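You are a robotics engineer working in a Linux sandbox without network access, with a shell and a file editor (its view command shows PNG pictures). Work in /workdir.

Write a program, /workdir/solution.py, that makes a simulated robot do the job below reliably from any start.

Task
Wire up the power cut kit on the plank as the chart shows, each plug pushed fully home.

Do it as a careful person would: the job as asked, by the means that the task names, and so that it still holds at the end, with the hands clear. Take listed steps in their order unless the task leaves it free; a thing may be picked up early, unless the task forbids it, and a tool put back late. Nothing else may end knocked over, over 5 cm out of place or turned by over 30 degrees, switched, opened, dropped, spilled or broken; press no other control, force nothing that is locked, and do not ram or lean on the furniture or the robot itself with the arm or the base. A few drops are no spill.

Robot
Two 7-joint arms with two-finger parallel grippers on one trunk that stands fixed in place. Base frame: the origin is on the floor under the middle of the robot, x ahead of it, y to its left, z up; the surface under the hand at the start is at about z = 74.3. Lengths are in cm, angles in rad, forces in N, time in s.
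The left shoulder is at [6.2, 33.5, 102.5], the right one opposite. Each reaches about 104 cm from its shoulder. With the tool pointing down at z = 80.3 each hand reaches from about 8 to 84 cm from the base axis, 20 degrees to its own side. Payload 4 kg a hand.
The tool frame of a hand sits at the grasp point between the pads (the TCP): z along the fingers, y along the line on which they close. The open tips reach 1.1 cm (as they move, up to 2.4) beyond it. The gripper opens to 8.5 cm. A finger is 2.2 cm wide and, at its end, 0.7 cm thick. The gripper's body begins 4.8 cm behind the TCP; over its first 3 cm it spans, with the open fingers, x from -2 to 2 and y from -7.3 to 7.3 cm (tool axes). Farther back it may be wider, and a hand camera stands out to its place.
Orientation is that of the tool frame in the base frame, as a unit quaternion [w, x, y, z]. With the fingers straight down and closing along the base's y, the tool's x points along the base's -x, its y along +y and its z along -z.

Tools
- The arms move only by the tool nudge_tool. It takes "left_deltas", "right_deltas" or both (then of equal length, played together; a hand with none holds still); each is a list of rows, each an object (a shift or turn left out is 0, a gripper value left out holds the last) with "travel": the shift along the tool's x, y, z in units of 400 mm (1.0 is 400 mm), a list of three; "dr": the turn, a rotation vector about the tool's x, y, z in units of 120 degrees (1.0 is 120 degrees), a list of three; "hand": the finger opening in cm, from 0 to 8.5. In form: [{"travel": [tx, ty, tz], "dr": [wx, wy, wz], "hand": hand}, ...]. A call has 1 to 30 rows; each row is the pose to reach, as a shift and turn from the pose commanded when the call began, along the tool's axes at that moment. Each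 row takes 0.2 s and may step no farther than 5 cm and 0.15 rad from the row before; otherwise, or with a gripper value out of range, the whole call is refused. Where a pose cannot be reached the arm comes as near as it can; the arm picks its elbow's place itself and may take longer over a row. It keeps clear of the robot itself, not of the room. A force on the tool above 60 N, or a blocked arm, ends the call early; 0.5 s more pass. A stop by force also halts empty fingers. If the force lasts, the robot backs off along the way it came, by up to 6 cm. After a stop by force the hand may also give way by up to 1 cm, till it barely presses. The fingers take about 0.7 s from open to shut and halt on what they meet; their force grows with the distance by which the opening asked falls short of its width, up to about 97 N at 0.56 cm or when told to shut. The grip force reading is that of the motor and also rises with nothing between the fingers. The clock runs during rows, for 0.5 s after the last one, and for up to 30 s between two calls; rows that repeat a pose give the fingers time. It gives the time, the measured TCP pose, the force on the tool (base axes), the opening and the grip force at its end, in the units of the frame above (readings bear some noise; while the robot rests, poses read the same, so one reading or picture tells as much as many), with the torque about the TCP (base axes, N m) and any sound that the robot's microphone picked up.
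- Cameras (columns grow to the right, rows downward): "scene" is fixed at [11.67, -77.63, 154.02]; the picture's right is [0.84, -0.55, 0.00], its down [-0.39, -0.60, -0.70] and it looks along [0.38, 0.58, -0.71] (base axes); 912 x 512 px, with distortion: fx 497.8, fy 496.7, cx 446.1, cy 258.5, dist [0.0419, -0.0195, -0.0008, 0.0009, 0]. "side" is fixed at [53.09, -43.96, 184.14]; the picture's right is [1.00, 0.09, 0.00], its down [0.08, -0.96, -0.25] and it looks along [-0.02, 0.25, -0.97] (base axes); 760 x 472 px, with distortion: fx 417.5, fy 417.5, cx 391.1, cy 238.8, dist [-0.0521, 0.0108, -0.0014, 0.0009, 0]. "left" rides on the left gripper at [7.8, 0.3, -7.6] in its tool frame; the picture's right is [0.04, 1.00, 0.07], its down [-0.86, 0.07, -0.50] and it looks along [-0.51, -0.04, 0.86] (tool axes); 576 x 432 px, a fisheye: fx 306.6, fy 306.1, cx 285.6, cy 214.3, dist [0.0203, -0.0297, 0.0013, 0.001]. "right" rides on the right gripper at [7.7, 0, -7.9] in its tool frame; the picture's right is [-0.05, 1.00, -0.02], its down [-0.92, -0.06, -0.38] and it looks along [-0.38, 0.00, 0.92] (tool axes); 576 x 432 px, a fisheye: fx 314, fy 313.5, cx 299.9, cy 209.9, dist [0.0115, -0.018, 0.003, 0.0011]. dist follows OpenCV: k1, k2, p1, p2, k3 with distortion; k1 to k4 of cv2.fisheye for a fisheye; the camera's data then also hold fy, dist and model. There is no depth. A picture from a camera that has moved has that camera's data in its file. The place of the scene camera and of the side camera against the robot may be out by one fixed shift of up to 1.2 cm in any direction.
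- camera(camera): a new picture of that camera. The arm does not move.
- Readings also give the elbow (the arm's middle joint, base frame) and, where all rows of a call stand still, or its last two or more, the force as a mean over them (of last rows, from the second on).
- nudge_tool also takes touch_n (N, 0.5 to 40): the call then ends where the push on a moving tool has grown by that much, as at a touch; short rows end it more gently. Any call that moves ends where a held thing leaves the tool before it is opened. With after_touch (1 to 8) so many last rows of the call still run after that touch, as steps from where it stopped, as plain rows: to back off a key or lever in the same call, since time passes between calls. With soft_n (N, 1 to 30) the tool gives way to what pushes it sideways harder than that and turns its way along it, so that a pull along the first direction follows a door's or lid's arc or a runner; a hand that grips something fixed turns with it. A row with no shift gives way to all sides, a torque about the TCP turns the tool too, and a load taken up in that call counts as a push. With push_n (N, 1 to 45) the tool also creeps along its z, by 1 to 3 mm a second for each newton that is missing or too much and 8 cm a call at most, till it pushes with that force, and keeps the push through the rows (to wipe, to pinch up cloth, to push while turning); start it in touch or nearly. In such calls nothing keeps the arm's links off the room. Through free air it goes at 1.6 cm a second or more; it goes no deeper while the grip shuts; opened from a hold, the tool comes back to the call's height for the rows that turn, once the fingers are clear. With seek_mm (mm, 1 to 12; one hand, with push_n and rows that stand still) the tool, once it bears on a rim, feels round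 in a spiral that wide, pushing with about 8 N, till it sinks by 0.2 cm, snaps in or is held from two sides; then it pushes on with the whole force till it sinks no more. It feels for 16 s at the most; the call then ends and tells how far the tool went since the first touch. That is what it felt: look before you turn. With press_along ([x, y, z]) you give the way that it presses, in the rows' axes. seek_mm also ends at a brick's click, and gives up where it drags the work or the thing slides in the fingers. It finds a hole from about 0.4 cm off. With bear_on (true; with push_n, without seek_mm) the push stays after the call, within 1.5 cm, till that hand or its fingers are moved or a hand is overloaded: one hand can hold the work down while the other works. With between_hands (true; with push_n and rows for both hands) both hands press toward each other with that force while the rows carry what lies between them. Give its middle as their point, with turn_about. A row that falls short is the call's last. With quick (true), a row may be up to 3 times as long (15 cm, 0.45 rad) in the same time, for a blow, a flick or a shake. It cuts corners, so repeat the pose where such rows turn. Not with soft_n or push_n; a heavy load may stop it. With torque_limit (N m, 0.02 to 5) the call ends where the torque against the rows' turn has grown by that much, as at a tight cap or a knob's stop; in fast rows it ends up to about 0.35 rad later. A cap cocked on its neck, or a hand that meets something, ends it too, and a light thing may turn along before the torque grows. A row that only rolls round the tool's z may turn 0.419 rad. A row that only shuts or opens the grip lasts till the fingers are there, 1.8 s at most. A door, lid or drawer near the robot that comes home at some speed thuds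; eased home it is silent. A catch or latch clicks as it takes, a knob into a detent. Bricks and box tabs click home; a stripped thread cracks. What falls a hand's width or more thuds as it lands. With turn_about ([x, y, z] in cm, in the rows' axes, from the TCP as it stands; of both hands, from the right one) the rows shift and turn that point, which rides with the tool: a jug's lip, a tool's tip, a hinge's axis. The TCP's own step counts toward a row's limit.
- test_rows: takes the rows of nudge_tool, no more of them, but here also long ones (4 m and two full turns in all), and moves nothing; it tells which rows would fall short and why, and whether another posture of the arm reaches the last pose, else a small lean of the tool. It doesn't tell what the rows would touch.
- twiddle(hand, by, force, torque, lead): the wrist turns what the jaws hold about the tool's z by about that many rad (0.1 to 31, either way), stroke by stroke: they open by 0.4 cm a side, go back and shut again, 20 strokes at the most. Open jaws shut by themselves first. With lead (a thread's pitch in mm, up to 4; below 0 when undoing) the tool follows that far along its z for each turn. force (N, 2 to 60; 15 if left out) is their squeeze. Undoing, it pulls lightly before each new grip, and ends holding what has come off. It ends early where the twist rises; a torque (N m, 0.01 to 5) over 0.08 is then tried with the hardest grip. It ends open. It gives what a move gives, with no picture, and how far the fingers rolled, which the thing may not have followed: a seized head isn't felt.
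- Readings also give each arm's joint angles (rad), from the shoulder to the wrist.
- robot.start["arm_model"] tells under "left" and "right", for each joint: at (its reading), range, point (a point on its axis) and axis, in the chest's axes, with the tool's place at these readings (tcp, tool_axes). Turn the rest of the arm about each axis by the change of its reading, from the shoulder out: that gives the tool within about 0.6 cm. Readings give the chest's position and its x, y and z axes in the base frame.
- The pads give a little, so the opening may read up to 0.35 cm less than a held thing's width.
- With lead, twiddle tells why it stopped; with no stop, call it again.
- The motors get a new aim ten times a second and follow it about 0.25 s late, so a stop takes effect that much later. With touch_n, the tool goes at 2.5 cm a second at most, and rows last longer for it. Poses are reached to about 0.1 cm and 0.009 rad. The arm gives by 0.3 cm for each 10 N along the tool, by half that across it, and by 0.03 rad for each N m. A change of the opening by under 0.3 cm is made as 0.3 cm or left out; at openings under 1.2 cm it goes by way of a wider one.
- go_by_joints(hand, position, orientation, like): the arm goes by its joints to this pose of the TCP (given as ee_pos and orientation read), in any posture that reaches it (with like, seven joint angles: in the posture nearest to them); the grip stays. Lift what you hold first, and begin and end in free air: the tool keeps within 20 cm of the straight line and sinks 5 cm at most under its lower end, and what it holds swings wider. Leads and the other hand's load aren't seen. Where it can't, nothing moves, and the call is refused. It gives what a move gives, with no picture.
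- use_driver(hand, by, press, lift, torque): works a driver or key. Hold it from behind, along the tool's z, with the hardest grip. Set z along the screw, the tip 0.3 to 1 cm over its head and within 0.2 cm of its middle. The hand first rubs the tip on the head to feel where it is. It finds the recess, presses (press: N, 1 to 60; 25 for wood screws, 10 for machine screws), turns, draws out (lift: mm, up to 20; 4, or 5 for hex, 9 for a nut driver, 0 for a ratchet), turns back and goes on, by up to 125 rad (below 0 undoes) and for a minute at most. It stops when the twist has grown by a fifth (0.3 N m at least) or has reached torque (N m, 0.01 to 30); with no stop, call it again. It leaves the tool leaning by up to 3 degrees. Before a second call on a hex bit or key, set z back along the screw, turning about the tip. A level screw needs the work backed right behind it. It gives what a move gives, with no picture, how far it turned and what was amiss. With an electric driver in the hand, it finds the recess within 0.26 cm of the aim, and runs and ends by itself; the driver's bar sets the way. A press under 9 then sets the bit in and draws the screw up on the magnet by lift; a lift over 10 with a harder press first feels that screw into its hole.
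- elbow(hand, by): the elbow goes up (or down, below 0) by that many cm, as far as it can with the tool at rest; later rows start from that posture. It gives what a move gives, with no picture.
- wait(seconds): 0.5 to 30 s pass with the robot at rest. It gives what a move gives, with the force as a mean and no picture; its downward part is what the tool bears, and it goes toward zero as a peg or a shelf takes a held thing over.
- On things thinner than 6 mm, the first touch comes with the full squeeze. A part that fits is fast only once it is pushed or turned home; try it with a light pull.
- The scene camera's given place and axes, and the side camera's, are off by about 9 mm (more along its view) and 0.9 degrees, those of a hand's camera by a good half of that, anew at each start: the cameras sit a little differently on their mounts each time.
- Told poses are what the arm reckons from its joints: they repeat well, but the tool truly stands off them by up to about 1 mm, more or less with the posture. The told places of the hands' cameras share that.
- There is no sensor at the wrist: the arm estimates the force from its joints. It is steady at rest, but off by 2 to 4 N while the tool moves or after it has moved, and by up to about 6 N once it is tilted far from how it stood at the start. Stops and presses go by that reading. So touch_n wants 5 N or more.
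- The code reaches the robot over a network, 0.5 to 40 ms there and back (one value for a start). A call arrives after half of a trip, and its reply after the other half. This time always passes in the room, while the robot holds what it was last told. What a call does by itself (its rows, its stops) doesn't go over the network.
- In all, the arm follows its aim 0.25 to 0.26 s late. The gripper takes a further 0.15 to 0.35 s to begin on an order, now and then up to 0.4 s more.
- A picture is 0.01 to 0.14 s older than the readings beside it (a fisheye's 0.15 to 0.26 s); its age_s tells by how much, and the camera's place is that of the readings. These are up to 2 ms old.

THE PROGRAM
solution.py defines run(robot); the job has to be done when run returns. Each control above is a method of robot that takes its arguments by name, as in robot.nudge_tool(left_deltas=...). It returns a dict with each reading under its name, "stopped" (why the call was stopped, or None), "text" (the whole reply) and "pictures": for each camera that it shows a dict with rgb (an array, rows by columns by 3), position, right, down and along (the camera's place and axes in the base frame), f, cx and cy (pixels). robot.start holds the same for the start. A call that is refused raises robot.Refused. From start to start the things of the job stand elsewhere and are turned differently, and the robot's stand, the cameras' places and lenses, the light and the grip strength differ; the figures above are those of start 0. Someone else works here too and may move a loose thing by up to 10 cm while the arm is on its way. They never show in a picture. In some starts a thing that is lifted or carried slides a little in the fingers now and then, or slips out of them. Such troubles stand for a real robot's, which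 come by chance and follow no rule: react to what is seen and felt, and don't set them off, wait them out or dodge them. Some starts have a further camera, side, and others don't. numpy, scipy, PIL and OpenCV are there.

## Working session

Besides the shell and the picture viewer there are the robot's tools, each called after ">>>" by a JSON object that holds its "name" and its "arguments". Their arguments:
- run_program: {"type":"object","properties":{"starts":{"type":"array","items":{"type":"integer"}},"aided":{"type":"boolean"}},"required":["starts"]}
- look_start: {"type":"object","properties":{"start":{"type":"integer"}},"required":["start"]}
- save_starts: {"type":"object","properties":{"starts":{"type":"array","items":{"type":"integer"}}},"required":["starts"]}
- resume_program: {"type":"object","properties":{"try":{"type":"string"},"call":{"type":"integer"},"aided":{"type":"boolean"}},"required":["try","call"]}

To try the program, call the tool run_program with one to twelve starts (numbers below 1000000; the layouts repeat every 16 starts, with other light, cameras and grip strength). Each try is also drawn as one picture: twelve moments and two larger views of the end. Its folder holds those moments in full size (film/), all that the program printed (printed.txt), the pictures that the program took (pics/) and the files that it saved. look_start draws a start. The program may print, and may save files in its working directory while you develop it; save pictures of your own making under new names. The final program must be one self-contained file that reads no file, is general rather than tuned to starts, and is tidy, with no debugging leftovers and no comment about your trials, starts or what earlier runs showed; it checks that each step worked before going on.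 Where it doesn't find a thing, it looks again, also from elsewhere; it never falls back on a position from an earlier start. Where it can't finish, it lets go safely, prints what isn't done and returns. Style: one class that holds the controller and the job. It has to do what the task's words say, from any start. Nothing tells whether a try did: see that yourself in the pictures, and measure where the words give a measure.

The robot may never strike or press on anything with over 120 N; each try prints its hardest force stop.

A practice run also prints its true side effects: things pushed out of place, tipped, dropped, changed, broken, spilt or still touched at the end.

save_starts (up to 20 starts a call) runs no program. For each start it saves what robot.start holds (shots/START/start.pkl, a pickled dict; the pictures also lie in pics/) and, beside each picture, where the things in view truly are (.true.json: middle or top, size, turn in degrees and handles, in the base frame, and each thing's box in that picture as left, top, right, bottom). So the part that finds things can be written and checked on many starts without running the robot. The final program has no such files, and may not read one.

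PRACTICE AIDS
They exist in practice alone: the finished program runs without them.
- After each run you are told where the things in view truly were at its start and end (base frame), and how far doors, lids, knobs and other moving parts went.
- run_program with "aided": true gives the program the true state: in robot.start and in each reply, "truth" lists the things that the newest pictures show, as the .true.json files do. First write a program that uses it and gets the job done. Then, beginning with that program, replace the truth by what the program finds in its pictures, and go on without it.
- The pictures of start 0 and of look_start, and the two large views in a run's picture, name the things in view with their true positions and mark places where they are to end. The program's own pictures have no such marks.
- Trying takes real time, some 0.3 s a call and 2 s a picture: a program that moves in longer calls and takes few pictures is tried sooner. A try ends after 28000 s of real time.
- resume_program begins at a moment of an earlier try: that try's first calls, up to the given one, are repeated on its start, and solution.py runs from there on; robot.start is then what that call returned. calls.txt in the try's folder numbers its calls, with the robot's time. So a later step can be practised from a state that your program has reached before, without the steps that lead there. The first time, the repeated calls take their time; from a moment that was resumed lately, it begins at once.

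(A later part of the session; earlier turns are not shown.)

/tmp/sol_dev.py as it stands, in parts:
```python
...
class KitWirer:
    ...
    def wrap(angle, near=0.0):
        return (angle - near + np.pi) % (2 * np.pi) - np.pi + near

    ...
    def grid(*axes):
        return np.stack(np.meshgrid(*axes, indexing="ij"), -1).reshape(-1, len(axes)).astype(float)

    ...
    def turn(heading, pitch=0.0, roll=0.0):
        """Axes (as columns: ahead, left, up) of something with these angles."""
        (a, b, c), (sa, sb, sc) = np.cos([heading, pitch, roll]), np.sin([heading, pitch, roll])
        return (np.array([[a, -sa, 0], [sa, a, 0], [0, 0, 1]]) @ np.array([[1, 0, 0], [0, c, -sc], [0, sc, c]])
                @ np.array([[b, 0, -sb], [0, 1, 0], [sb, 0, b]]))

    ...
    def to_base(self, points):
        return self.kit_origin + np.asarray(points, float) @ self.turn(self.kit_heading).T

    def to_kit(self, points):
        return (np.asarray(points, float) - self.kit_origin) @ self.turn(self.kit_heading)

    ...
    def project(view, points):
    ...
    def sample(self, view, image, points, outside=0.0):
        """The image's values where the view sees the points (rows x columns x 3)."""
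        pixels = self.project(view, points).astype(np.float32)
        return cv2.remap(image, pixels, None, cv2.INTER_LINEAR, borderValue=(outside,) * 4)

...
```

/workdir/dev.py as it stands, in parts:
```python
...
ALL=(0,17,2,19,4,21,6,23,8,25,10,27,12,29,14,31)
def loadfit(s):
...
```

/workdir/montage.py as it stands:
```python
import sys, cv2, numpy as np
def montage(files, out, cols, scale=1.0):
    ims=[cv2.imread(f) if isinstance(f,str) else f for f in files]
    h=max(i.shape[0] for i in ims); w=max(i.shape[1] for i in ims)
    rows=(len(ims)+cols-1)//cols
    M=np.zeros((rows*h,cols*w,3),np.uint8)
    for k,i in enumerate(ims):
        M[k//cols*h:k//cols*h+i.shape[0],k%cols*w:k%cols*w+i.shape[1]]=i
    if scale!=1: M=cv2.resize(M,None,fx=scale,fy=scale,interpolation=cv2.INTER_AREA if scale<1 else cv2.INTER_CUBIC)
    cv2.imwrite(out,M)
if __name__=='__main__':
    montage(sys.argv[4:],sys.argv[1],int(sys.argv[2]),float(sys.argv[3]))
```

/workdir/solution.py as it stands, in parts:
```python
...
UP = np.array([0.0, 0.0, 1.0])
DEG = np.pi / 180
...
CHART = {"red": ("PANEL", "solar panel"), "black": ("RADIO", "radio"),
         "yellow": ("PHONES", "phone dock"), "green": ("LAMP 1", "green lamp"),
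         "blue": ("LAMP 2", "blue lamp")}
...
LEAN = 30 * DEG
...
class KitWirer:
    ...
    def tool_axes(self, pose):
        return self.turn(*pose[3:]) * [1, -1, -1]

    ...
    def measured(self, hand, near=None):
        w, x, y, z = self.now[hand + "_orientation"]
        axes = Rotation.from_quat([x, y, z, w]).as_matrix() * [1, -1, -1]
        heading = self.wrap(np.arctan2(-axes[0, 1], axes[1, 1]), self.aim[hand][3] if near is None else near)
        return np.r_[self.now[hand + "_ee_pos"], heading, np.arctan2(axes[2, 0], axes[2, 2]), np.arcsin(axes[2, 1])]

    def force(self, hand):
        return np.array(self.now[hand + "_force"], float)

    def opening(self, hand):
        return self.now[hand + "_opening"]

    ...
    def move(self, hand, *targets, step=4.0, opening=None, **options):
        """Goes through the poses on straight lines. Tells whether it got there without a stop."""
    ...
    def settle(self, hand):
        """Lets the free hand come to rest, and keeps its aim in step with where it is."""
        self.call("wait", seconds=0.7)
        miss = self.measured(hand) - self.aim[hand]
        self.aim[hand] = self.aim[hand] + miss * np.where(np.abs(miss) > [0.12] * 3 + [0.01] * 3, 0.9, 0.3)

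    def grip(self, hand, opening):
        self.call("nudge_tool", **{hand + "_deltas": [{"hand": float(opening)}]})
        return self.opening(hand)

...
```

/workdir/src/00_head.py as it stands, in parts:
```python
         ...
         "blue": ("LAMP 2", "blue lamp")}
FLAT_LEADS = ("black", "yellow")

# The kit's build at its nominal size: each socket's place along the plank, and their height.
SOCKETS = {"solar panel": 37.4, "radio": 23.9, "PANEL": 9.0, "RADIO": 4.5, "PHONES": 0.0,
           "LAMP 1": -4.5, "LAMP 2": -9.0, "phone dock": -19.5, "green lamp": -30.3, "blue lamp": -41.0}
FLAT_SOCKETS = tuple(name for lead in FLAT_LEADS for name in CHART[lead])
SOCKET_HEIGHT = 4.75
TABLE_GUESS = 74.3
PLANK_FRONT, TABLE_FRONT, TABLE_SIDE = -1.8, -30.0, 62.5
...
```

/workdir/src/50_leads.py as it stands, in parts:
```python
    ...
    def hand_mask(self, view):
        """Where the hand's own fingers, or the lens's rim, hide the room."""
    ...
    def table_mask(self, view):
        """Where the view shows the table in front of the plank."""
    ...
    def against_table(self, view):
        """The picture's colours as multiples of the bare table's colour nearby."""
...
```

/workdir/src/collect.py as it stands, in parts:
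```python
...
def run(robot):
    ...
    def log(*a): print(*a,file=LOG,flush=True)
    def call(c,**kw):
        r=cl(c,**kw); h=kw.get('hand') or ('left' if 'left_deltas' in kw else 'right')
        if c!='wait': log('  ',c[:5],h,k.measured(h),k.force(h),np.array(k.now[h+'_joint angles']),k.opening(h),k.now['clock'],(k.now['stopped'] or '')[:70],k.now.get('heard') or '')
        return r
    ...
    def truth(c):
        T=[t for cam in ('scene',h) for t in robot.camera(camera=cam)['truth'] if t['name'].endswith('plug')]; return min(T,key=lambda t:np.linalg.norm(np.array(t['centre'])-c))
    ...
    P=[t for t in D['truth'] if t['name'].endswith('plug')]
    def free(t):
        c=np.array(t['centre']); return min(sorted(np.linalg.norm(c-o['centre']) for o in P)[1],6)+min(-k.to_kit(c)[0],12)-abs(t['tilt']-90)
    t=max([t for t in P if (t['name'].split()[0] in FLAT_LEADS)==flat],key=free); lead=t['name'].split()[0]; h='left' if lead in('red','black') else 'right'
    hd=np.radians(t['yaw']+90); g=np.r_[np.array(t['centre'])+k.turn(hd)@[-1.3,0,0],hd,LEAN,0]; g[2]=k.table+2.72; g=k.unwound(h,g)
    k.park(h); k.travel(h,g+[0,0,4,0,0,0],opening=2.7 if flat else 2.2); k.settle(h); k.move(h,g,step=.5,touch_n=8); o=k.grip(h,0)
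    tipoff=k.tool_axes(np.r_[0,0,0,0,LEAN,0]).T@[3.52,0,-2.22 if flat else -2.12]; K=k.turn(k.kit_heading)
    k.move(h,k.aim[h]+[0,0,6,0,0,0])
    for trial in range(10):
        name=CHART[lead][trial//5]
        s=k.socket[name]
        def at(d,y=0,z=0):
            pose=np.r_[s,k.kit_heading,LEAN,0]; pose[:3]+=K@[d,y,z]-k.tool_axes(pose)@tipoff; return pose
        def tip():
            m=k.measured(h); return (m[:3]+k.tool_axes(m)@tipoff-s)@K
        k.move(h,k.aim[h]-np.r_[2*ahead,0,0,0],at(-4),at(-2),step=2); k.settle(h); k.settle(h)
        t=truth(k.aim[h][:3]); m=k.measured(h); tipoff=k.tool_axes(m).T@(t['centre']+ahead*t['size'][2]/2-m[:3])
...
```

```bash
cd /workdir && python - <<'E'
s=open('src/collect.py').read()
a=s.index('    for trial in range(10):')
s=s[:a]+'''    nominal=tipoff.copy(); pitch=0
    for trial,(err,meth) in enumerate([(0,'A'),(0,'B'),(-4,'A'),(-4,'B'),(4,'A'),(4,'B'),(-8,'A'),(-8,'B'),(8,'A'),(8,'B'),(-13,'A'),(-13,'B'),(13,'A'),(13,'B')]):
        name=CHART[lead][0]; s=k.socket[name]; held=trial>0
        def at(d,y=0,z=0,p=0):
            pose=np.r_[s,k.kit_heading,LEAN+p,0]; pose[:3]+=K@[d,y,z]-k.tool_axes(pose)@tipoff; return pose
        def tip():
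            m=k.measured(h); return (m[:3]+k.tool_axes(m)@tipoff-s)@K
        k.move(h,k.aim[h]-np.r_[2*ahead,0,0,0],at(-4),at(-2),step=2); k.settle(h); k.settle(h)
        t=truth(k.aim[h][:3]); m=k.measured(h); pitch=(t['tilt']-90)*DEG; tipoff=k.tool_axes(m).T@(t['centre']+(ahead+pitch*UP)*t['size'][2]/2-m[:3])
        if np.linalg.norm(tipoff-nominal)>1.5: S.append('lost'); break
        p=err*DEG-pitch
        k.move(h,at(-.3,0,0,p)); k.settle(h); f0=k.force(h); k.sounds=[]; c0=k.now['clock']
        F=lambda:(k.force(h)-f0)@K
        st=lambda:' |%.2f,%.1f,%.1f,%.1f:%.0f,%.0f,%.0f'%(*tip(),(k.measured(h)[4]-LEAN-p)/DEG,*F())+(k.now['stopped'] or '')[28:60]
        def press(n,wig=0,up=.35,**kw):
            ax=k.tool_axes(k.measured(h)); ph=np.arange(1,17)*np.pi/4
            rows=[{'dr':(ax.T@K@[0,np.sin(a),.5*np.sin(a/2)]*wig/120).tolist()} for a in ph] if wig else [{}]*(3 if kw else 10)
            k.call('nudge_tool',**{h+'_deltas':rows},push_n=n,press_along=(ax.T@(ahead+up*UP)).tolist(),**(dict(turn_about=tipoff.tolist()) if wig else {}),**kw)
            k.aim[h]=k.measured(h); return st()
        def relax():
            for i in range(3):
                f=F()
                if np.linalg.norm(f)<4: break
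                k.aim[h]=k.measured(h); k.move(h,k.aim[h]+np.r_[K@[.05*f[0],.07*f[1],.06*f[2]+.018*f[0]],0,0,0])
            k.aim[h]=k.measured(h); return st()
        line=press(10,up=.2,seek_mm=6)+relax(); how=''
        if meth=='A':
            for n,w in ((18,3),(28,5),(38,7)):
                if not k.sounds: line+=' A'+press(n,w)+relax(); how='A%d'%n
        elif not k.sounds: line+=press(15)+relax(); how='P'
        k.grip(h,o+.7); k.settle(h); t=truth(k.aim[h][:3]); line+=' released %s %d %d'%((np.array(t['centre'])-s)@K,t['tilt'],t['yaw']+90-k.kit_heading/DEG); tipoff=nominal.copy()
        if not k.sounds:
            k.move(h,at(-2.6),at(-2.6,0,-.9),step=1); k.grip(h,.8); k.settle(h)
            line+=' B%.2f'%k.opening(h); k.move(h,at(-1,0,-.9),step=.3,touch_n=7); line+=st()+press(38)+relax(); how+='B'
            k.grip(h,o+.7); k.settle(h); k.move(h,at(-2.6)); t=truth(k.aim[h][:3]); line+=' then %s %d'%((np.array(t['centre'])-s)@K,t['tilt'])
        log('TRIAL',err,meth,line,k.sounds); S.append('%d%s%s'%(err,how,'' if k.sounds else 'X'))
        k.move(h,at(((np.array(t['centre'])-s)@K)[0]+2.2),step=1); k.settle(h); k.grip(h,0)
        for i in range(14):
            f=F(); k.move(h,k.aim[h]+np.r_[K@[-.5,.05*f[1],.04*f[2]-.15],0,0,0],step=.25)
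            if tip()[0]<-.3: break
    print(lead,S)
'''
open('src/collect.py','w').write(s)
E
cat src/[0-9]*.py src/collect.py > solution.py
```

```text
(no output)
```

>>> {"name": "run_program", "arguments": {"starts": [0,4,25,12,6], "aided": true}}

```text
start 0: the program ran to its end; ended at 511 s after 305 calls; force stops 0; side effects: none; picture: runs/012_start0/film.png
truly, at the start (base frame, cm): red lead middle [59.0, 4.6, 74.6]; red plug middle [58.2, -6.4, 74.9], turned -161.0 degrees; red plug middle [60.3, -8.2, 74.9], turned -178.0 degrees; black lead middle [53.1, 20.3, 74.6]; black plug middle [43.0, 12.8, 74.8], turned 119.0 degrees; black plug middle [54.5, 12.3, 74.8], turned 163.0 degrees; yellow lead middle [43.9, -7.4, 74.6]; yellow plug middle [47.3, 3.5, 74.8], turned -25.0 degrees; yellow plug middle [47.4, -0.3, 74.8], turned -13.0 degrees; green lead middle [52.8, -50.4, 74.6]; green plug middle [42.1, -54.4, 74.9], turned 125.0 degrees; green plug middle [46.1, -60.6, 74.9], turned 123.0 degrees; blue lead middle [43.9, -18.3, 74.6]; blue plug middle [48.3, -6.3, 74.9], turned -31.0 degrees; blue plug middle [53.9, -10.2, 74.9], turned -73.0 degrees
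truly, at the end (base frame, cm): red lead middle [59.0, 4.6, 74.6]; red plug middle [58.2, -6.4, 74.9], turned -161.0 degrees; red plug middle [60.3, -8.2, 74.9], turned -178.0 degrees; black lead middle [53.1, 20.3, 74.6]; black plug middle [43.0, 12.8, 74.8], turned 119.0 degrees; black plug middle [54.5, 12.3, 74.8], turned 163.0 degrees; yellow lead middle [43.9, -7.4, 74.6]; yellow plug middle [47.3, 3.5, 74.8], turned -25.0 degrees; yellow plug middle [47.4, -0.3, 74.8], turned -13.0 degrees; green lead middle [57.1, -26.3, 74.8]; green plug middle [51.8, -20.8, 74.9], turned -146.0 degrees; green plug middle [50.9, -42.7, 74.9], turned 145.0 degrees; blue lead middle [43.9, -18.3, 74.6]; blue plug middle [48.3, -6.3, 74.9], turned -31.0 degrees; blue plug middle [53.9, -10.2, 74.9], turned -73.0 degrees; wiring chart middle [91.7, -10.1, 92.7], turned -103.0 degrees
green ['0A28', '0PB', '-4A28', '-4PB', '4A28', '4PB', '-8A38', '-8PBX', 'lost']

start 4: the program ran to its end; ended at 631 s after 402 calls; force stops 0; side effects: none; picture: runs/012_start4/film.png
truly, at the start (base frame, cm): red lead middle [55.7, 25.4, 73.7]; red plug middle [54.9, 13.0, 74.0], turned -173.0 degrees; red plug middle [59.3, 13.5, 74.0], turned -173.0 degrees; black lead middle [50.0, 25.0, 73.7]; black plug middle [44.3, 16.6, 73.8], turned 153.0 degrees; black plug middle [48.1, 15.0, 73.8], turned 163.0 degrees; yellow lead middle [58.3, -15.2, 73.7]; yellow plug middle [60.5, -8.5, 73.9], turned 25.0 degrees; yellow plug middle [57.6, -4.2, 73.8], turned -10.0 degrees; green lead middle [56.9, -38.4, 74.1]; green plug middle [49.3, -42.3, 74.3], turned 131.0 degrees; green plug middle [52.5, -50.5, 74.0], turned 175.0 degrees; blue lead middle [59.8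, -31.4, 73.7]; blue plug middle [51.7, -22.4, 74.0], turned 71.0 degrees; blue plug middle [64.1, -17.7, 74.0], turned -17.0 degrees
truly, at the end (base frame, cm): red lead middle [55.7, 25.4, 73.7]; red plug middle [54.9, 13.0, 74.0], turned -173.0 degrees; red plug middle [59.3, 13.5, 74.0], turned -173.0 degrees; black lead middle [50.0, 25.0, 73.7]; black plug middle [44.3, 16.6, 73.8], turned 153.0 degrees; black plug middle [48.1, 15.0, 73.8], turned 163.0 degrees; yellow lead middle [58.1, -1.2, 73.8]; yellow plug middle [64.0, -7.0, 73.8], turned -103.0 degrees; yellow plug middle [68.3, -2.2, 74.5], turned -99.0 degrees; green lead middle [56.9, -38.4, 74.1]; green plug middle [49.3, -42.3, 74.3], turned 131.0 degrees; green plug middle [52.5, -50.5, 74.0], turned 175.0 degrees; blue lead middle [59.8, -31.4, 73.7]; blue plug middle [51.7, -22.4, 74.0], turned 71.0 degrees; blue plug middle [64.1, -17.7, 74.0], turned -17.0 degrees; wiring chart middle [96.2, -6.1, 94.3], turned -88.0 degrees
yellow ['0A18', '0PBX', '-4A38BX', '-4PB', '4A38', '4P', '-8A38BX', '-8PBX', '8A38', '8PBX', '-13A38BX', 'lost']

start 25: the program ran to its end; ended at 719 s after 459 calls; force stops 0; side effects: kit green lead a is still touched; picture: runs/012_start25/film.png
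truly, at the start (base frame, cm): red lead middle [58.3, 12.3, 73.7]; red plug middle [50.7, 2.2, 74.0], turned 161.0 degrees; red plug middle [56.3, 0.4, 74.0], turned 147.0 degrees; black lead middle [46.2, 24.1, 73.8]; black plug middle [49.6, 17.5, 74.0], turned -166.0 degrees; black plug middle [46.9, 13.1, 73.9], turned -155.0 degrees; yellow lead middle [56.8, -15.1, 73.7]; yellow plug middle [53.0, -5.8, 73.9], turned 10.0 degrees; yellow plug middle [57.3, -5.1, 73.9], turned 10.0 degrees; green lead middle [56.8, -33.3, 73.9]; green plug middle [51.0, -44.6, 74.0], turned 152.0 degrees; green plug middle [57.9, -42.0, 74.0], turned 117.0 degrees; blue lead middle [54.1, -32.7, 73.7]; blue plug middle [57.5, -20.2, 74.1], turned -25.0 degrees; blue plug middle [61.5, -22.1, 74.0], turned -25.0 degrees
truly, at the end (base frame, cm): red lead middle [58.3, 12.3, 73.7]; red plug middle [50.7, 2.2, 74.0], turned 161.0 degrees; red plug middle [56.3, 0.4, 74.0], turned 147.0 degrees; black lead middle [46.2, 24.1, 73.8]; black plug middle [49.6, 17.5, 74.0], turned -166.0 degrees; black plug middle [46.9, 13.1, 73.9], turned -155.0 degrees; yellow lead middle [56.8, -15.1, 73.7]; yellow plug middle [53.0, -5.8, 73.9], turned 10.0 degrees; yellow plug middle [57.3, -5.1, 73.9], turned 10.0 degrees; green lead middle [57.0, -16.8, 75.3]; green plug middle [66.2, -8.4, 77.4], turned -96.0 degrees; green plug middle [57.0, -32.0, 74.2], turned 163.0 degrees; blue lead middle [54.0, -32.5, 73.7]; blue plug middle [57.5, -20.1, 74.0], turned -25.0 degrees; blue plug middle [61.5, -22.0, 74.0], turned -26.0 degrees; wiring chart middle [94.4, -17.9, 94.8], turned -100.0 degrees
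green ['0A18', '0PB', '-4A28', '-4PB', '4A18', '4PBX', '-8A28', '-8PBX', '8A18', '8PB', '-13A28', '-13PBX', '13A28', '13PB']

start 12: the program ran to its end; ended at 777 s after 462 calls; force stops 0; side effects: the hand isn't clear of kit red lead a; picture: runs/012_start12/film.png
truly, at the start (base frame, cm): red lead middle [56.5, 18.7, 74.3]; red plug middle [59.3, 5.3, 74.6], turned -150.0 degrees; red plug middle [64.6, 11.2, 74.6], turned -137.0 degrees; black lead middle [50.3, 24.0, 74.4]; black plug middle [51.2, 12.0, 74.5], turned -165.0 degrees; black plug middle [58.6, 19.4, 74.5], turned -164.0 degrees; yellow lead middle [57.1, -16.5, 74.4]; yellow plug middle [54.6, -6.7, 74.5], turned 1.0 degrees; yellow plug middle [59.0, -6.6, 74.5], turned 1.0 degrees; green lead middle [49.9, -24.0, 74.3]; green plug middle [40.5, -30.7, 74.6], turned 137.0 degrees; green plug middle [43.7, -33.8, 74.6], turned 137.0 degrees; blue lead middle [61.5, -27.9, 74.4]; blue plug middle [57.9, -15.5, 74.6], turned 9.0 degrees; blue plug middle [63.8, -15.6, 74.6], turned 41.0 degrees
truly, at the end (base frame, cm): red lead middle [58.8, 12.4, 74.7]; red plug middle [68.7, 4.7, 77.8], turned -78.0 degrees; red plug middle [68.2, 7.7, 74.6], turned -120.0 degrees; black lead middle [50.3, 22.7, 74.3]; black plug middle [51.2, 12.1, 74.5], turned -161.0 degrees; black plug middle [57.8, 15.7, 74.6], turned -162.0 degrees; yellow lead middle [57.1, -16.5, 74.4]; yellow plug middle [54.6, -6.7, 74.5], turned 1.0 degrees; yellow plug middle [59.0, -6.6, 74.5], turned 1.0 degrees; green lead middle [49.9, -24.0, 74.3]; green plug middle [40.5, -30.7, 74.6], turned 137.0 degrees; green plug middle [43.7, -33.8, 74.6], turned 137.0 degrees; blue lead middle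 [61.5, -27.9, 74.4]; blue plug middle [57.9, -15.5, 74.6], turned 9.0 degrees; blue plug middle [63.8, -15.6, 74.6], turned 41.0 degrees; wiring chart middle [95.7, -17.5, 92.5], turned -103.0 degrees
red ['0A28', '0PBX', '-4A28', '-4PBX', '4A28', '4PBX', '-8A38', '-8PBX', '8A28', '8PBX', '-13A38BX', '-13PBX', '13A38', '13PBX']

start 6: the program ran to its end; ended at 242 s after 150 calls; force stops 0; side effects: none; picture: runs/012_start6/film.png
truly, at the start (base frame, cm): red lead middle [50.9, 41.0, 75.1]; red plug middle [56.7, 27.6, 75.4], turned -149.0 degrees; red plug middle [61.8, 37.7, 75.4], turned -146.0 degrees; black lead middle [47.5, 38.7, 75.1]; black plug middle [44.7, 28.8, 75.2], turned -170.0 degrees; black plug middle [53.7, 29.3, 75.6], turned -145.0 degrees; yellow lead middle [48.1, 12.5, 75.0]; yellow plug middle [53.8, 19.9, 75.2], turned -8.0 degrees; yellow plug middle [58.2, 14.6, 75.2], turned -74.0 degrees; green lead middle [54.8, -21.1, 75.1]; green plug middle [57.6, -32.6, 75.4], turned -171.0 degrees; green plug middle [56.0, -31.9, 75.4], turned -176.0 degrees; blue lead middle [63.7, -15.1, 75.0]; blue plug middle [54.0, -5.7, 75.4], turned 24.0 degrees; blue plug middle [64.8, -2.1, 75.4], turned 62.0 degrees
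truly, at the end (base frame, cm): red lead middle [50.9, 41.0, 75.1]; red plug middle [56.7, 27.6, 75.4], turned -149.0 degrees; red plug middle [61.8, 37.7, 75.4], turned -146.0 degrees; black lead middle [47.5, 38.7, 75.1]; black plug middle [44.7, 28.8, 75.2], turned -170.0 degrees; black plug middle [53.7, 29.3, 75.6], turned -145.0 degrees; yellow lead middle [48.1, 12.5, 75.0]; yellow plug middle [53.8, 19.9, 75.2], turned -8.0 degrees; yellow plug middle [58.2, 14.6, 75.2], turned -74.0 degrees; green lead middle [54.7, -21.1, 75.1]; green plug middle [57.6, -32.6, 75.4], turned -171.0 degrees; green plug middle [56.0, -31.9, 75.4], turned -176.0 degrees; blue lead middle [55.0, -0.1, 75.2]; blue plug middle [67.4, -1.4, 75.8], turned -93.0 degrees; blue plug middle [64.8, -1.7, 75.4], turned -26.0 degrees; wiring chart middle [97.3, 11.8, 93.9], turned -91.0 degrees
blue ['0A18', '0P', '-4A18', '-4PBX', 'lost']
```

```bash
cd /workdir && for s in 0 4 12; do grep -E 'TRIAL' runs/012_start$s/log.txt | sed -E 's/  +/ /g' | cut -c1-420 | head -8; done
```

```text
TRIAL 0 A |0.48,0.0,-0.0,-2.0:-6,2,2 |0.48,0.0,-0.0,-1.7:1,3,1 A |0.64,0.0,-0.0,-2.9:-19,-0,2 |0.64,0.0,-0.0,-1.6:-2,0,1 A |1.12,0.0,-0.3,-4.4:-34,-2,-0 |1.15,0.0,-0.2,-2.2:-4,1,0 released [-1.26 -0.01 -0.07] 91 0 ['snap']
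TRIAL 0 B |0.46,0.1,0.2,-1.3:-6,2,-3 |0.46,0.1,0.2,-0.7:-2,1,-2 |0.46,0.1,0.2,-1.7:-14,-1,-1 |0.47,0.1,0.2,-0.4:-2,1,0 released [-1.78 0.11 0.13] 85 -1 B0.71 |-1.78,-0.0,-1.0,0.5:-1,2,-2): the force on the tool changed |-1.17,0.0,-1.2,-1.8:-37,-2,-8 |-1.14,-0.0,-1.4,0.9:-2,0,-2 then [-1.27 0.09 -0.07] 90 ['snap']
TRIAL -4 A |0.44,0.0,0.2,-0.7:-0,1,0): it sank and bears again, or i |0.44,0.0,0.2,-0.7:-0,1,0): it sank and bears again, or i A |0.62,0.1,0.1,-2.2:-21,-2,0 |0.62,0.1,0.1,-0.9:-3,0,-0 A |1.04,0.1,-0.2,-3.3:-31,-1,-1 |1.05,0.1,-0.2,-0.9:-1,2,-3 released [-1.26 -0.01 0.03] 89 0 ['snap']
TRIAL -4 B |0.45,0.1,-0.0,-1.5:-7,3,0 |0.44,0.1,-0.1,-1.1:-1,2,-0 |0.46,0.1,-0.1,-2.3:-16,1,1 |0.46,0.1,-0.0,-1.0:-3,-1,1 released [-1.77 0.01 0.13] 86 0 B0.71 |-1.78,0.0,-1.0,1.8:-1,-2,0): the force on the tool changed |-1.19,-0.0,-1.2,-1.0:-40,-3,-3 |-1.19,-0.1,-1.1,1.8:-3,1,-1 then [-1.26 -0.01 -0.07] 90 ['snap']
TRIAL 4 A |0.52,0.0,0.1,-2.1:-8,4,2 |0.52,0.0,0.1,-1.8:-2,2,0 A |0.80,0.0,0.1,-3.2:-17,2,-1 |0.79,0.0,0.1,-1.9:-0,2,0 A |1.25,0.0,-0.0,-3.7:-29,-2,0 |1.26,0.0,-0.0,-1.9:-3,1,1 released [-1.27 0.09 -0.07] 90 -1 ['snap']
TRIAL 4 B |0.44,0.1,0.4,-1.0:-6,6,-7 |0.46,0.1,0.4,-0.1:-2,1,1 |0.46,0.1,0.4,-1.1:-16,-1,2 |0.46,0.1,0.4,-0.4:-1,2,-3 released [-1.77 0.01 0.13] 86 0 B0.71 |-1.78,0.0,-1.0,-4.0:-0,1,1): the force on the tool changed |-1.18,0.0,-1.0,-6.5:-39,-3,-2 |-1.22,-0.0,-0.9,-3.6:-1,-1,0 then [-1.26 -0.01 -0.07] 90 ['snap']
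TRIAL -8 A |0.30,-0.0,-0.0,-3.0:2,-1,0): it sank and bears again, or i |0.30,-0.0,-0.0,-3.0:2,-1,0): it sank and bears again, or i A |0.45,-0.0,-0.0,-5.0:-18,-4,-0 |0.46,-0.0,-0.0,-3.4:-2,1,-0 A |0.77,-0.0,-0.4,-5.6:-27,-1,-8 |0.79,-0.0,-0.4,-3.2:-2,0,-0 A |1.22,-0.0,-0.7,-7.1:-41,-3,-2 |1.28,-0.0,-0.6,-3.5:-3,2,0 released [-1.26 -0.01 -0.07] 91 0 ['snap']
TRIAL -8 B |0.43,0.0,0.1,-0.5:-10,6,3 |0.43,0.1,0.1,-0.1:-3,2,2 |0.45,0.1,0.1,-1.6:-16,1,2 |0.45,0.1,0.1,-0.1:-3,0,2 released [-1.77 0.01 0.43] 77 0 B0.87 |-1.63,-0.1,-1.2,7.6:-0,0,-2): the force on the tool changed |0.76,0.1,-0.5,5.7:-36,-1,-3 |0.82,-0.2,-0.4,7.8:-1,-0,-0 then [-11.58 5.28 -4.17] 90 []
TRIAL 0 A |0.22,-0.0,0.0,0.3:-13,8,9 |0.22,-0.0,0.0,0.3:1,4,1 A |0.82,-0.0,0.0,-1.3:-22,2,1 |0.83,-0.0,0.0,-0.1:-2,3,-0 released [-1.35 -0.06 0.04] 90 1 ['snap']
TRIAL 0 B |0.30,-0.0,0.0,-1.7:-10,1,1 |0.30,-0.0,0.0,-1.0:-2,1,-0 |0.31,-0.0,0.0,-2.2:-17,-1,1 |0.32,-0.0,0.0,-1.1:-0,2,-2 released [-1.85 -0.15 0.04] 89 3 B0.88 |-1.79,-0.0,-1.0,-0.3:-0,-1,-2): the force on the tool changed |-1.76,0.2,-1.3,-7.3:-5,-2,2d): the arm was blocked; the com |-1.76,0.2,-1.3,-6.9:-1,0,1 then [-1.74 0.05 -0.16] 95 []
TRIAL -4 A |0.25,-0.0,-0.0,-1.4:-1,1,1): it sank and bears again, or i |0.25,-0.0,-0.0,-1.4:-1,1,1): it sank and bears again, or i A |0.44,-0.0,-0.1,-3.1:-20,-4,1 |0.46,-0.0,-0.1,-1.5:-1,2,-0 A |0.47,-0.1,-0.4,-9.7:-26,-4,-5 |0.49,-0.1,-0.3,-6.1:-1,1,1 A |0.43,-0.0,-0.5,-11.6:-15,0,-0 |0.44,-0.0,-0.5,-10.7:0,3,0 released [-1.65 -0.05 0.14] 87 0 B0.88 |-1.60,-0.0,-1.0,8.7:-1,-1,1): the force on the tool changed |-1.52
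TRIAL -4 B |0.18,-0.1,-0.0,-1.7:-13,0,2 |0.18,-0.1,0.0,-1.1:1,-0,-1 |0.17,-0.1,-0.0,-2.4:-13,-2,-2 |0.17,-0.1,0.0,-1.1:-1,1,-0 released [-1.95 -0.15 0.24] 84 0 B0.88 |-1.82,0.0,-1.0,6.9:-2,0,1): the force on the tool changed |-1.23,0.4,-1.4,1.2:-29,-7,2 |-1.17,0.1,-1.1,6.4:1,2,1 then [-1.35 -0.06 0.14] 86 ['snap']
TRIAL 4 A |0.36,-0.0,0.9,-0.6:-10,-0,1 |0.34,-0.0,0.9,0.1:-1,1,-0 A |0.44,-0.1,0.9,-1.3:-21,-2,3 |0.40,-0.0,0.9,0.4:2,2,-1 A |0.55,-0.0,0.9,-2.2:-33,-1,2 |0.50,-0.0,0.9,0.6:-1,2,1 A |1.20,0.0,0.0,-5.8:-33,-12,-0 |1.22,0.0,0.2,-0.6:-5,2,-1 released [-1.35 -0.06 -0.06] 91 0 ['snap']
TRIAL 4 B |0.23,-0.0,0.0,0.2:-14,-4,11 |0.23,-0.0,0.1,0.3:1,-0,1 |0.74,-0.0,0.1,-0.9:-14,-4,-1 |0.79,-0.0,0.1,-0.2:1,3,0 released [-1.35 -0.06 -0.06] 93 0 ['snap']
TRIAL -8 A |0.21,-0.0,0.0,-1.4:-9,2,3 |0.21,-0.0,0.0,-0.9:-2,3,2 A |0.20,-0.0,0.0,-2.3:-18,-0,3 |0.21,-0.0,0.0,-0.9:-1,3,0 A |0.20,-0.0,0.0,-5.4:-25,-4,2 |0.22,0.0,0.0,-0.8:-3,1,0 A |0.18,-0.0,-0.1,-12.5:-2,2,1d): the arm was blocked; the com |0.18,-0.0,-0.1,-12.5:-2,2,1d): the arm was blocked; the com released [-1.94 0.05 0.54] 76 -2 B0.88 |-1.59,0.0,-1.0,9.9:0,-0,2): the force on the tool changed |-1.64,0.5,-1.4,4.
TRIAL -8 B |0.19,-0.0,0.1,-5.7:1,1,-1): it sank and bears again, or i |0.19,-0.0,0.1,-5.7:1,1,-1): it sank and bears again, or i |0.18,-0.0,0.1,-7.1:-17,-3,0 |0.19,-0.0,0.1,-5.7:-0,2,-0 released [-1.95 -0.05 0.54] 77 0 B0.88 |-1.69,0.1,-1.1,3.3:0,-1,-1): the force on the tool changed |-1.52,0.6,-1.5,-1.9:-5,-2,1d): the arm was blocked (hand on |-1.62,0.6,-1.6,-1.6:1,-0,-1 then [-1.74 0.25 0.14] 87 []
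TRIAL 0 A |0.40,-0.1,-0.0,-1.9:0,-0,1: it sank and bears again, or is |0.40,-0.1,-0.0,-1.9:0,-0,1: it sank and bears again, or is A |0.58,-0.0,-0.1,-3.7:-21,2,2 |0.59,-0.0,-0.0,-2.0:-1,-1,-1 A |0.97,-0.1,-0.3,-7.0:-2,-1,0): the arm was blocked; the comm |0.97,-0.1,-0.3,-7.0:-2,-1,0): the arm was blocked; the comm released [-1.23 -0.05 0.09] 87 0 ['snap']
TRIAL 0 B |0.42,-0.1,0.0,-0.9:-10,2,1 |0.42,-0.1,0.0,-0.3:-3,-0,1 |0.42,-0.1,0.0,-1.4:-17,2,0 |0.43,-0.1,0.0,-0.3:-2,-1,0 released [-1.73 -0.11 -0.01] 90 0 B0.88 |-1.51,0.0,-1.1,-3.0:-2,0,-0: the force on the tool changed |-1.20,0.1,-0.7,-2.7:3,0,0: the held thing left the tool; |-1.20,0.1,-0.7,-2.7:3,0,0: the held thing left the tool; then [-1.74 -0.01 -0.11] 94 []
TRIAL -4 A |0.49,-0.0,0.2,-1.6:-9,7,-0 |0.49,-0.0,0.2,-0.9:-2,2,-1 A |0.61,-0.1,0.1,-2.5:-20,2,-0 |0.61,-0.1,0.2,-0.3:0,0,1 A |1.00,-0.0,-0.3,-5.6:-0,0,1): the arm was blocked; the comm |1.00,-0.0,-0.3,-5.6:-0,0,1): the arm was blocked; the comm released [-1.23 -0.05 0.19] 86 0 ['snap']
TRIAL -4 B |0.38,-0.0,0.1,-7.6:-9,2,-2 |0.38,-0.0,0.1,-6.9:0,-0,-3 |0.38,-0.0,0.0,-8.4:-17,1,1 |0.38,-0.0,0.0,-7.3:-2,-1,-2 released [-1.73 -0.11 0.39] 79 0 B0.88 |-1.52,0.1,-0.9,0.1:0,-1,0: the force on the tool changed |-1.27,-0.5,-1.0,-5.6:-4,2,2): the arm was blocked; the comm |-1.22,-0.5,-1.0,-5.3:1,-0,-0: the held thing left the tool; then [-1.69 -0.41 0.29] 81 []
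TRIAL 4 A |0.49,-0.1,0.3,-0.4:-7,-3,-1 |0.49,-0.1,0.3,0.2:-2,-1,-1 A |0.62,-0.1,0.3,-1.4:-20,1,1 |0.60,-0.1,0.3,0.2:-2,1,-0 A |1.05,-0.1,-0.0,-4.3:-27,-1,2 |1.06,-0.0,0.0,-0.3:-3,-0,-2 released [-1.23 -0.05 -0.01] 93 0 ['snap']
TRIAL 4 B |0.51,-0.1,0.3,-1.3:-11,-2,-2 |0.50,-0.1,0.3,-0.5:-1,-1,-4 |0.51,-0.1,0.3,-1.6:-16,-0,-0 |0.50,-0.1,0.3,-0.4:-2,-1,-2 released [-1.72 -0.21 0.09] 87 2 B0.88 |-1.57,-0.0,-1.1,-2.2:-1,-1,0: the force on the tool changed |-1.52,0.2,-1.0,-2.9:-4,1,1: the held thing left the tool; |-1.66,-0.0,-1.0,-3.1:0,-1,1 then [-1.73 -0.11 -0.01] 90 []
TRIAL -8 A |0.45,-0.1,0.1,-0.5:-8,8,-1 |0.44,-0.1,0.1,0.1:-2,3,-2 A |0.56,-0.1,0.0,-1.7:-20,3,0 |0.56,-0.1,0.0,0.3:1,0,-1 A |0.77,-0.1,-0.4,-4.8:-1,1,-0): the arm was blocked; the comm |0.77,-0.1,-0.4,-4.8:-1,1,-0): the arm was blocked; the comm A |0.90,-0.1,-0.9,-14.4:-3,0,0): the arm was blocked; the comm |0.90,-0.1,-0.9,-14.4:-3,0,0): the arm was blocked; the comm released [-1.23 -0.05 0.09] 87 0 ['snap']
TRIAL -8 B |0.46,-0.1,-0.1,-1.4:-5,-1,-4 |0.46,-0.1,-0.1,-0.7:-1,-2,-0 |0.47,-0.1,-0.1,-1.9:-17,0,3 |0.47,-0.1,-0.1,-0.9:-2,-2,-2 released [-1.72 -0.21 0.29] 82 2 B0.88 |-1.58,0.0,-1.1,4.2:-1,-1,-1: the force on the tool changed |-1.26,0.2,-1.6,-2.0:-4,-1,-1): the arm was blocked (hand on |-1.26,0.2,-1.7,-1.6:-1,-1,-0 then [-1.34 0.03 -0.01] 92 []
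```

```bash
cd /workdir && cat >> src/50_leads.py <<'E'

    def lead_colours(self, view):
        """How much each pixel looks like each lead, from 0 to about 1, and under "clear" where that can be told."""
        if "leads" not in view:
            hue, saturation, value = cv2.split(cv2.cvtColor(self.against_table(view), cv2.COLOR_RGB2HSV))
            leads = {lead: np.clip((saturation * value - 0.06) / strength, 0, 1) * (np.abs(self.wrap((hue - tint) * DEG)) < width * DEG)
                     for lead, (tint, width, strength) in LEAD_TINTS.items()}
            leads["black"] = np.clip(np.log(0.8 / value) / 0.7, 0, 1.5) * np.clip((0.4 - saturation) / 0.12, 0, 1)
            leads["clear"] = (self.table_mask(view) & ~self.hand_mask(view)).astype(np.float32)
            view["leads"] = leads
        return view["leads"]

    def map_leads(self, views, height=0.6):
        """Top views of the table, one for each lead, with rows along the kit's x and columns along its y."""
        x, y = np.meshgrid(np.arange(TABLE_FRONT - 3, 2, CELL), np.arange(-TABLE_SIDE, TABLE_SIDE, CELL), indexing="ij")
        points = self.to_base(np.stack([x, y, 0 * x + height], -1))
        sums, total = dict.fromkeys(CHART, 0), 1e-4
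        for view in views:
            colours = self.lead_colours(view)
            seen = self.sample(view, np.dstack([colours[name] for name in (*CHART, "clear")]), points)
            weight = seen[..., -1] * (30 / np.linalg.norm(points - view["place"], axis=2)) ** 6
            total = total + weight
            for index, lead in enumerate(CHART):
                sums[lead] = sums[lead] + weight * np.minimum(seen[..., index], 1)
        return {lead: (sums[lead] / total).astype(np.float32) for lead in CHART}

    def on_map(self, chart, points):
        """The top view's values under the points (rows x columns x 3)."""
        cells = (self.to_kit(points)[..., 1::-1] - [-TABLE_SIDE, TABLE_FRONT - 3]) / CELL
        return cv2.remap(chart, cells.astype(np.float32), None, cv2.INTER_LINEAR)

    def best_matches(self, chart, zones, least, apart):
        """Where a pattern of weighted zones fits the top view: (match, x, y, heading), the best first."""
        x, y = np.meshgrid(*[CELL * np.arange(-25, 26)] * 2, indexing="ij")
        headings, matches = np.arange(-180, 180, 7.5) * DEG, []
        for heading in headings:
            ahead, aside = x * np.cos(heading) + y * np.sin(heading), np.abs(y * np.cos(heading) - x * np.sin(heading))
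            pattern = 0
            for back, front, inner, outer, weight in zones:
                inside = np.minimum(np.minimum(ahead - back, front - ahead), np.minimum(aside - inner, outer - aside))
                zone = np.clip(inside / CELL + 0.5, 0, 1)
                pattern = pattern + weight * zone / zone.sum()
            matches.append(cv2.filter2D(chart, -1, pattern.astype(np.float32), borderType=cv2.BORDER_CONSTANT))
        match, heading, found = np.max(matches, 0), headings[np.argmax(matches, 0)], []
        while match.max() > least:
            row, column = np.unravel_index(match.argmax(), match.shape)
            place = self.to_base([TABLE_FRONT - 3 + row * CELL, -TABLE_SIDE + column * CELL, 0])
            found.append((float(match.max()), *place[:2], heading[row, column] + self.kit_heading))
            cv2.circle(match, (int(column), int(row)), int(apart / CELL), 0, -1)
        return found

    def find_plugs(self, chart, lead):
        """The poses of what looks like this lead's plugs on its top view, each with its match."""
        length, width, height = self.body(lead)
        beyond = 2.5 if lead == "black" else length + 0.35
        zones = [(0.1 - length, length - 0.1, -1, width - 0.05, 0.6), (0.1 - length, length - 0.1, 0.3, width - 0.05, 0.5),
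                 (-3.0, -1.5, -1, 0.2, 0.3), (-2.6, -1.6, 0.5, width + 0.3, -0.25),
                 (-length, length, width + 0.3, width + 0.6, -0.3), (beyond, beyond + 1, -1, 0.4, -0.45)]
        plugs = []
        for match, x, y, heading in self.best_matches(chart, zones, 0.7, 1.0):
            pose = np.array([x, y, self.table + height, heading, 0, 0])
            if not any((np.abs((pose - other)[:3] @ self.turn(other[3])) < [2.6, 1.6 * width, 1]).all() for _, other in plugs):
                plugs.append((match, pose))
        return plugs

    def find_cable(self, chart):
        """Poses along the cable on a lead's top view."""
        zones = [(-1.3, 1.3, -1, 0.2, 1), (-1.3, 1.3, 0.5, 0.9, -1)]
        return [np.array([x, y, self.table + CABLE / 2, heading, 0, 0])
                for _, x, y, heading in self.best_matches(chart, zones, 0.4, 1.2)]

    @staticmethod
    def body(lead):
        """Half the length, width and height of the body of this lead's plugs."""
        return np.array(FLAT_BODY if lead in FLAT_LEADS else ROUND_BODY)

    def body_edges(self, view, lead, pose, reach):
        """Points on the outline of the plug's body, their outward ways in the view, and the edges seen there."""
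        half, axes = self.body(lead), self.turn(*pose[3:])
        corners = (self.grid(*[[-1, 1]] * 3)[:, None] * (half - 0.11 * (1 - np.eye(3)))).reshape(-1, 3)
        pixels = self.project(view, pose[:3] + corners @ axes.T)
        ring = cv2.convexHull(pixels.astype(np.float32), returnPoints=False).ravel()
        ring = np.r_[ring, ring[0]]
        sides = np.diff(pixels[ring], axis=0)
        run = np.r_[0, np.cumsum(np.linalg.norm(sides, axis=1) + 1e-6)]
        stops = (np.arange(OUTLINE) + 0.5) / OUTLINE * run[-1]
        points = np.column_stack([np.interp(stops, run, corners[ring, axis]) for axis in range(3)])
        outward = (sides[:, ::-1] * [1, -1] / np.diff(run)[:, None])[np.searchsorted(run, stops) - 1]

        sight = (view["place"] - pose[:3]) @ axes
        depth = np.linspace(-1.5, 1.5, 13)
        ahead, aside, up = np.moveaxis(points[:, None] + depth[:, None] * sight / np.linalg.norm(sight), -1, 0)
        boot = (ahead < 0.2 - half[0]) & (np.hypot(aside, up) < 0.45)
        tip = (ahead > half[0] - 0.2) & (np.abs(aside) < half[1] - 0.2) & (np.abs(up) < 0.33) & ((depth > 0) | (lead == "black"))

        steps = np.arange(-reach - 1, reach + 1.1, 0.25)
        lines = self.project(view, pose[:3] + points @ axes.T)[:, None] + steps[:, None] * outward[:, None]
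        colour, clear = (cv2.remap(self.lead_colours(view)[name], lines.astype(np.float32), None, cv2.INTER_CUBIC)
                         for name in (lead, "clear"))
        drop = (colour[:, :-8] - colour[:, 8:]) * (colour[:, :-8] > 0.5)
        best = (drop * (1 - 0.3 * (steps[4:-4] / reach) ** 2)).argmax(1)
        each = np.arange(OUTLINE)
        wanted = ~(boot | tip).any(1) & (clear[:, 0] > 0.5)
        found = wanted & (drop[each, best] > 0.2) & (best > 0) & (best < drop.shape[1] - 1)
        return points[found], outward[found], lines[each, best + 4][found], wanted.sum()

    def fit_plug(self, views, lead, pose):
        """The plug's pose that fits its outline in the views, and the share of the outline that was seen."""
        start = state = np.r_[pose, 1.0]
        slack = np.array([1, 1, 0.7, 0.5, 0.2, 0.5, 0.02])

        def misses(trial):
            axes = self.turn(*trial[3:6]) * trial[6]
            return np.concatenate([((self.project(view, trial[:3] + points @ axes.T) - edges) * outward).sum(1)
                                   for view, (points, outward, edges, _) in zip(views, outlines)])

        for reach in (8, 6, 4, 3, 3):
            outlines = [self.body_edges(view, lead, state[:6], reach) for view in views]
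            state = least_squares(lambda trial: np.r_[misses(trial), (trial - start) / slack], state,
                                  loss="cauchy", f_scale=reach / 3, x_scale=slack, max_nfev=6).x
        return state[:6], np.exp(-misses(state) ** 2 / 2).sum() / max(sum(outline[3] for outline in outlines), OUTLINE / 2)
E
python - <<'E'
s=open('src/00_head.py').read()
s=s.replace('''FLAT_LEADS = ("black", "yellow")
''','''FLAT_LEADS = ("black", "yellow")
LEAD_TINTS = {"red": (0, 25, 0.45), "yellow": (52, 22, 0.6), "green": (135, 45, 0.25), "blue": (222, 35, 0.45)}
FLAT_BODY, ROUND_BODY = (1.2, 0.83, 0.49), (1.25, 0.6, 0.6)
CABLE = 0.4
CELL = 0.15
OUTLINE = 60
''')
open('src/00_head.py','w').write(s)
E
cat > t10.py <<'E'
from dev import *
import time
E={}; 
for s in ALL:
    k,D=loadfit(s); t0=time.time(); M=k.map_leads(D['survey']); out=''
    F={l:k.find_plugs(M[l],l) for l in CHART}; t1=time.time()
    used={l:set() for l in CHART}
    for t,vs in D['close']:
        l=t['name'].split()[0]; c=np.array(t['centre']); hd=np.radians(t['yaw']+90)
        d=[np.linalg.norm(p[:2]-c[:2]) for m,p in F[l]]
        if not d or min(d)>1: out+=' MISS '+l; continue
        i=int(np.argmin(d)); used[l].add(i); m,p=F[l][i]; a=k.wrap(p[3]-hd)/DEG
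        if m<1.05 or abs(a)>12 or d[i]>.5: out+=' %s m%.2f d%.1f a%d'%(l,m,d[i],a)
        if len(vs)==2:
            q,sc=k.fit_plug(vs,l,p); e=np.r_[(q[:3]-c)@k.turn(hd),k.wrap(q[3]-hd)/DEG,q[4]/DEG-(t['tilt']-90),q[5]/DEG,sc]; E.setdefault(l,[]).append(e)
            if sc<.6 or np.abs(e[:3]).max()>.45: out+=' FIT %s %s'%(l,e)
    for l in CHART: out+=''.join(' false-%s %.2f'%(l,m) for i,(m,p) in enumerate(F[l]) if i not in used[l])
    print(s,'%.1f %.1f'%(t1-t0,time.time()-t1),out)
for l,e in E.items(): print(l,np.median(e,0),np.median(np.abs(e-np.median(e,0)),0)*1.5)
E
python t10.py
```

```text
0 2.5 2.2  black m1.16 d0.5 a0 FIT yellow [ 0.17 -0.01 -0.71  0.48 -0.21 -2.61  0.91] FIT blue [  0.04  -0.07  -0.86  -1.39   1.01 -10.3    0.91] false-black 0.76
17 2.5 1.8  FIT red [-0.05 -0.1   0.74  1.75 -8.98  0.7   0.83] FIT red [-0.05 -0.15  0.71  0.14  7.7  -9.36  0.92] FIT black [-0.08 -0.12  0.48  0.86 -0.74 -0.75  0.88] FIT yellow [-0.03 -0.02  0.71 -1.39 -0.13 -5.93  0.87] FIT yellow [-0.18 -0.03  1.13  0.19  0.82 -4.2   0.74] green m1.27 d0.5 a1 FIT green [-0.13 -0.1   1.08  0.77  9.98 -1.69  0.93] green m1.29 d0.5 a3 FIT green [ 0.15 -0.17  0.51  1.15 -8.45 -9.52  0.89] blue m0.98 d0.4 a0 FIT blue [ 0.09  0.09  0.53  0.15 -1.34 11.22  0.87] FIT blue [-0.04  0.03  0.92  0.07  2.26  4.45  0.87]
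2 2.3 1.8  FIT black [-0.01 -0.01  0.47 -0.87 -0.29 -0.03  0.86] FIT yellow [-0.15  0.06  0.61  0.48  1.05  4.61  0.89] FIT yellow [-0.16  0.05  0.6   0.49  1.37  6.71  0.93] green m1.04 d0.5 a1 FIT green [ 0.09 -0.05  0.59  0.55  4.11 -4.24  0.95] FIT blue [-0.23  0.03  0.66  0.84 -3.55  3.    0.92] FIT blue [-0.23  0.02  0.76  0.51 -7.7   2.32  0.9 ]
19 2.3 2.0  black m1.05 d0.8 a6 blue m0.99 d0.4 a-3 blue m0.94 d0.5 a-2 false-green 0.76
4 2.3 2.0  green m1.05 d0.2 a5
21 2.2 1.9  FIT black [ -0.04  -0.08  -0.21   1.51  -3.78 -21.44   0.59] FIT yellow [ 0.7  -0.23 -2.32  1.2   2.95  1.32  0.63] FIT yellow [-0.08 -0.01  0.69 13.43 27.19 33.48  0.48] FIT green [-0.24  0.07  0.91  1.97 10.35 -2.06  0.76] FIT blue [-0.12 -0.02  0.57 -2.16 20.95 -2.19  0.83] FIT blue [-0.05 -0.12 -0.45 -1.34  0.02 -1.08  0.86] false-blue 0.71
6 2.2 1.9  black m1.06 d0.6 a-18 FIT black [  0.35   0.28  -0.15 -21.32  16.73  -3.8    0.56] FIT yellow [ 0.93 -0.05 -2.31  0.98 -0.51 -3.85  0.48] false-green 0.88 false-green 0.77
23 2.2 1.8  FIT red [-0.03 -0.13  0.52 -0.5  -6.72  1.16  0.92] FIT red [-0.17 -0.08  0.65  0.73 -3.79 -1.01  0.93] FIT black [-0.13 -0.03  0.5   0.6   3.18 12.94  0.78] FIT yellow [-0.13  0.1   0.85  0.1   3.5  -0.33  0.93] green m1.03 d0.8 a2 FIT green [ 0.11 -0.07  0.59 -0.7  -3.18  8.3   0.63] green m1.02 d0.9 a3 FIT blue [ 0.34  0.05  0.81  0.63 18.29  4.02  0.92] blue m1.00 d0.4 a2 FIT blue [-0.25  0.05  0.83 -0.2   2.25 -0.15  0.9 ]
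8 2.2 1.9  FIT red [ -0.1   -0.09   0.55   1.83 -18.62  -8.03   0.77] black m1.18 d0.6 a1 FIT black [-0.2   0.08  0.45 -0.14  0.97 22.24  0.71] FIT yellow [-0.1   0.09  0.65  0.73  7.91  1.41  0.92] green m1.04 d0.2 a0
25 2.3 1.8  false-black 0.73
10 2.1 1.6  FIT black [-0.17 -0.08  0.81 -0.04 -0.12  8.15  0.74] FIT blue [ 0.6  -0.1  -0.37  0.05  1.7   2.53  0.77] FIT blue [-0.1  -0.05  0.55 -0.29 -2.3  -0.02  0.9 ] false-black 0.71
27 2.2 1.8  false-red 0.74 false-blue 0.88 false-blue 0.82
12 2.4 1.8  FIT yellow [ 0.02  0.07  0.5   0.34  1.85 -0.99  0.92] FIT yellow [-0.01  0.1   0.56  0.22  2.   -2.14  0.87] FIT green [ 0.09 -0.17 -1.15 -0.84 -2.73  3.31  0.9 ] FIT blue [ 0.04  0.15  0.56  1.03  0.49 11.32  0.87]
29 2.3 2.0  red m1.00 d0.3 a2 FIT red [-0.   -0.04  0.64 -0.55 -5.29  0.64  0.88] red m0.94 d0.2 a0 FIT red [-0.04 -0.12  0.8   0.43 -1.3  -7.13  0.88] FIT black [ 0.08 -0.1   0.65 -1.6   0.3  12.59  0.64] FIT black [ 0.11 -0.2   0.47  0.3  -1.03  0.77  0.67] yellow m1.04 d0.1 a-4 FIT yellow [-0.04  0.11  0.75 -0.08  2.25 -0.26  0.89] FIT green [ 0.54  0.05 -1.13 -1.37 -0.46  2.62  0.72] FIT blue [-0.07  0.09  0.47  1.    1.73  6.13  0.89] FIT blue [-0.1   0.12  0.59  0.95  3.1   7.39  0.86] false-black 0.84
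14 2.3 1.8  black m1.17 d0.5 a2 black m1.21 d0.6 a2 FIT blue [ 0.16 -0.05 -0.46 -1.98 -0.46  2.25  0.86] FIT blue [ -0.12  -0.02   0.5   -0.17 -10.08   3.05   0.9 ]
31 2.3 1.9  FIT green [-0.01  0.01 -1.42  1.09  3.02 -1.99  0.94] FIT blue [-0.25  0.04  0.95  1.02 -3.45  2.13  0.78]
red [-0.03 -0.04  0.2   0.11  0.68 -1.41  0.91] [0.07 0.08 0.44 0.92 7.51 3.35 0.04]
black [-0.08 -0.01  0.02  0.28 -0.52  0.07  0.79] [0.11 0.09 0.33 1.14 2.14 5.72 0.11]
yellow [ 0.05 -0.03  0.24  0.16  0.56  0.29  0.87] [0.16 0.11 0.54 0.56 2.17 5.23 0.06]
green [ 0.    0.01 -0.   -0.23 -0.46  2.23  0.89] [0.13 0.08 0.39 1.03 4.8  5.89 0.04]
blue [-0.05  0.02  0.31  0.06  0.26  2.19  0.88] [0.15 0.1  0.51 0.63 4.54 4.26 0.04]
```

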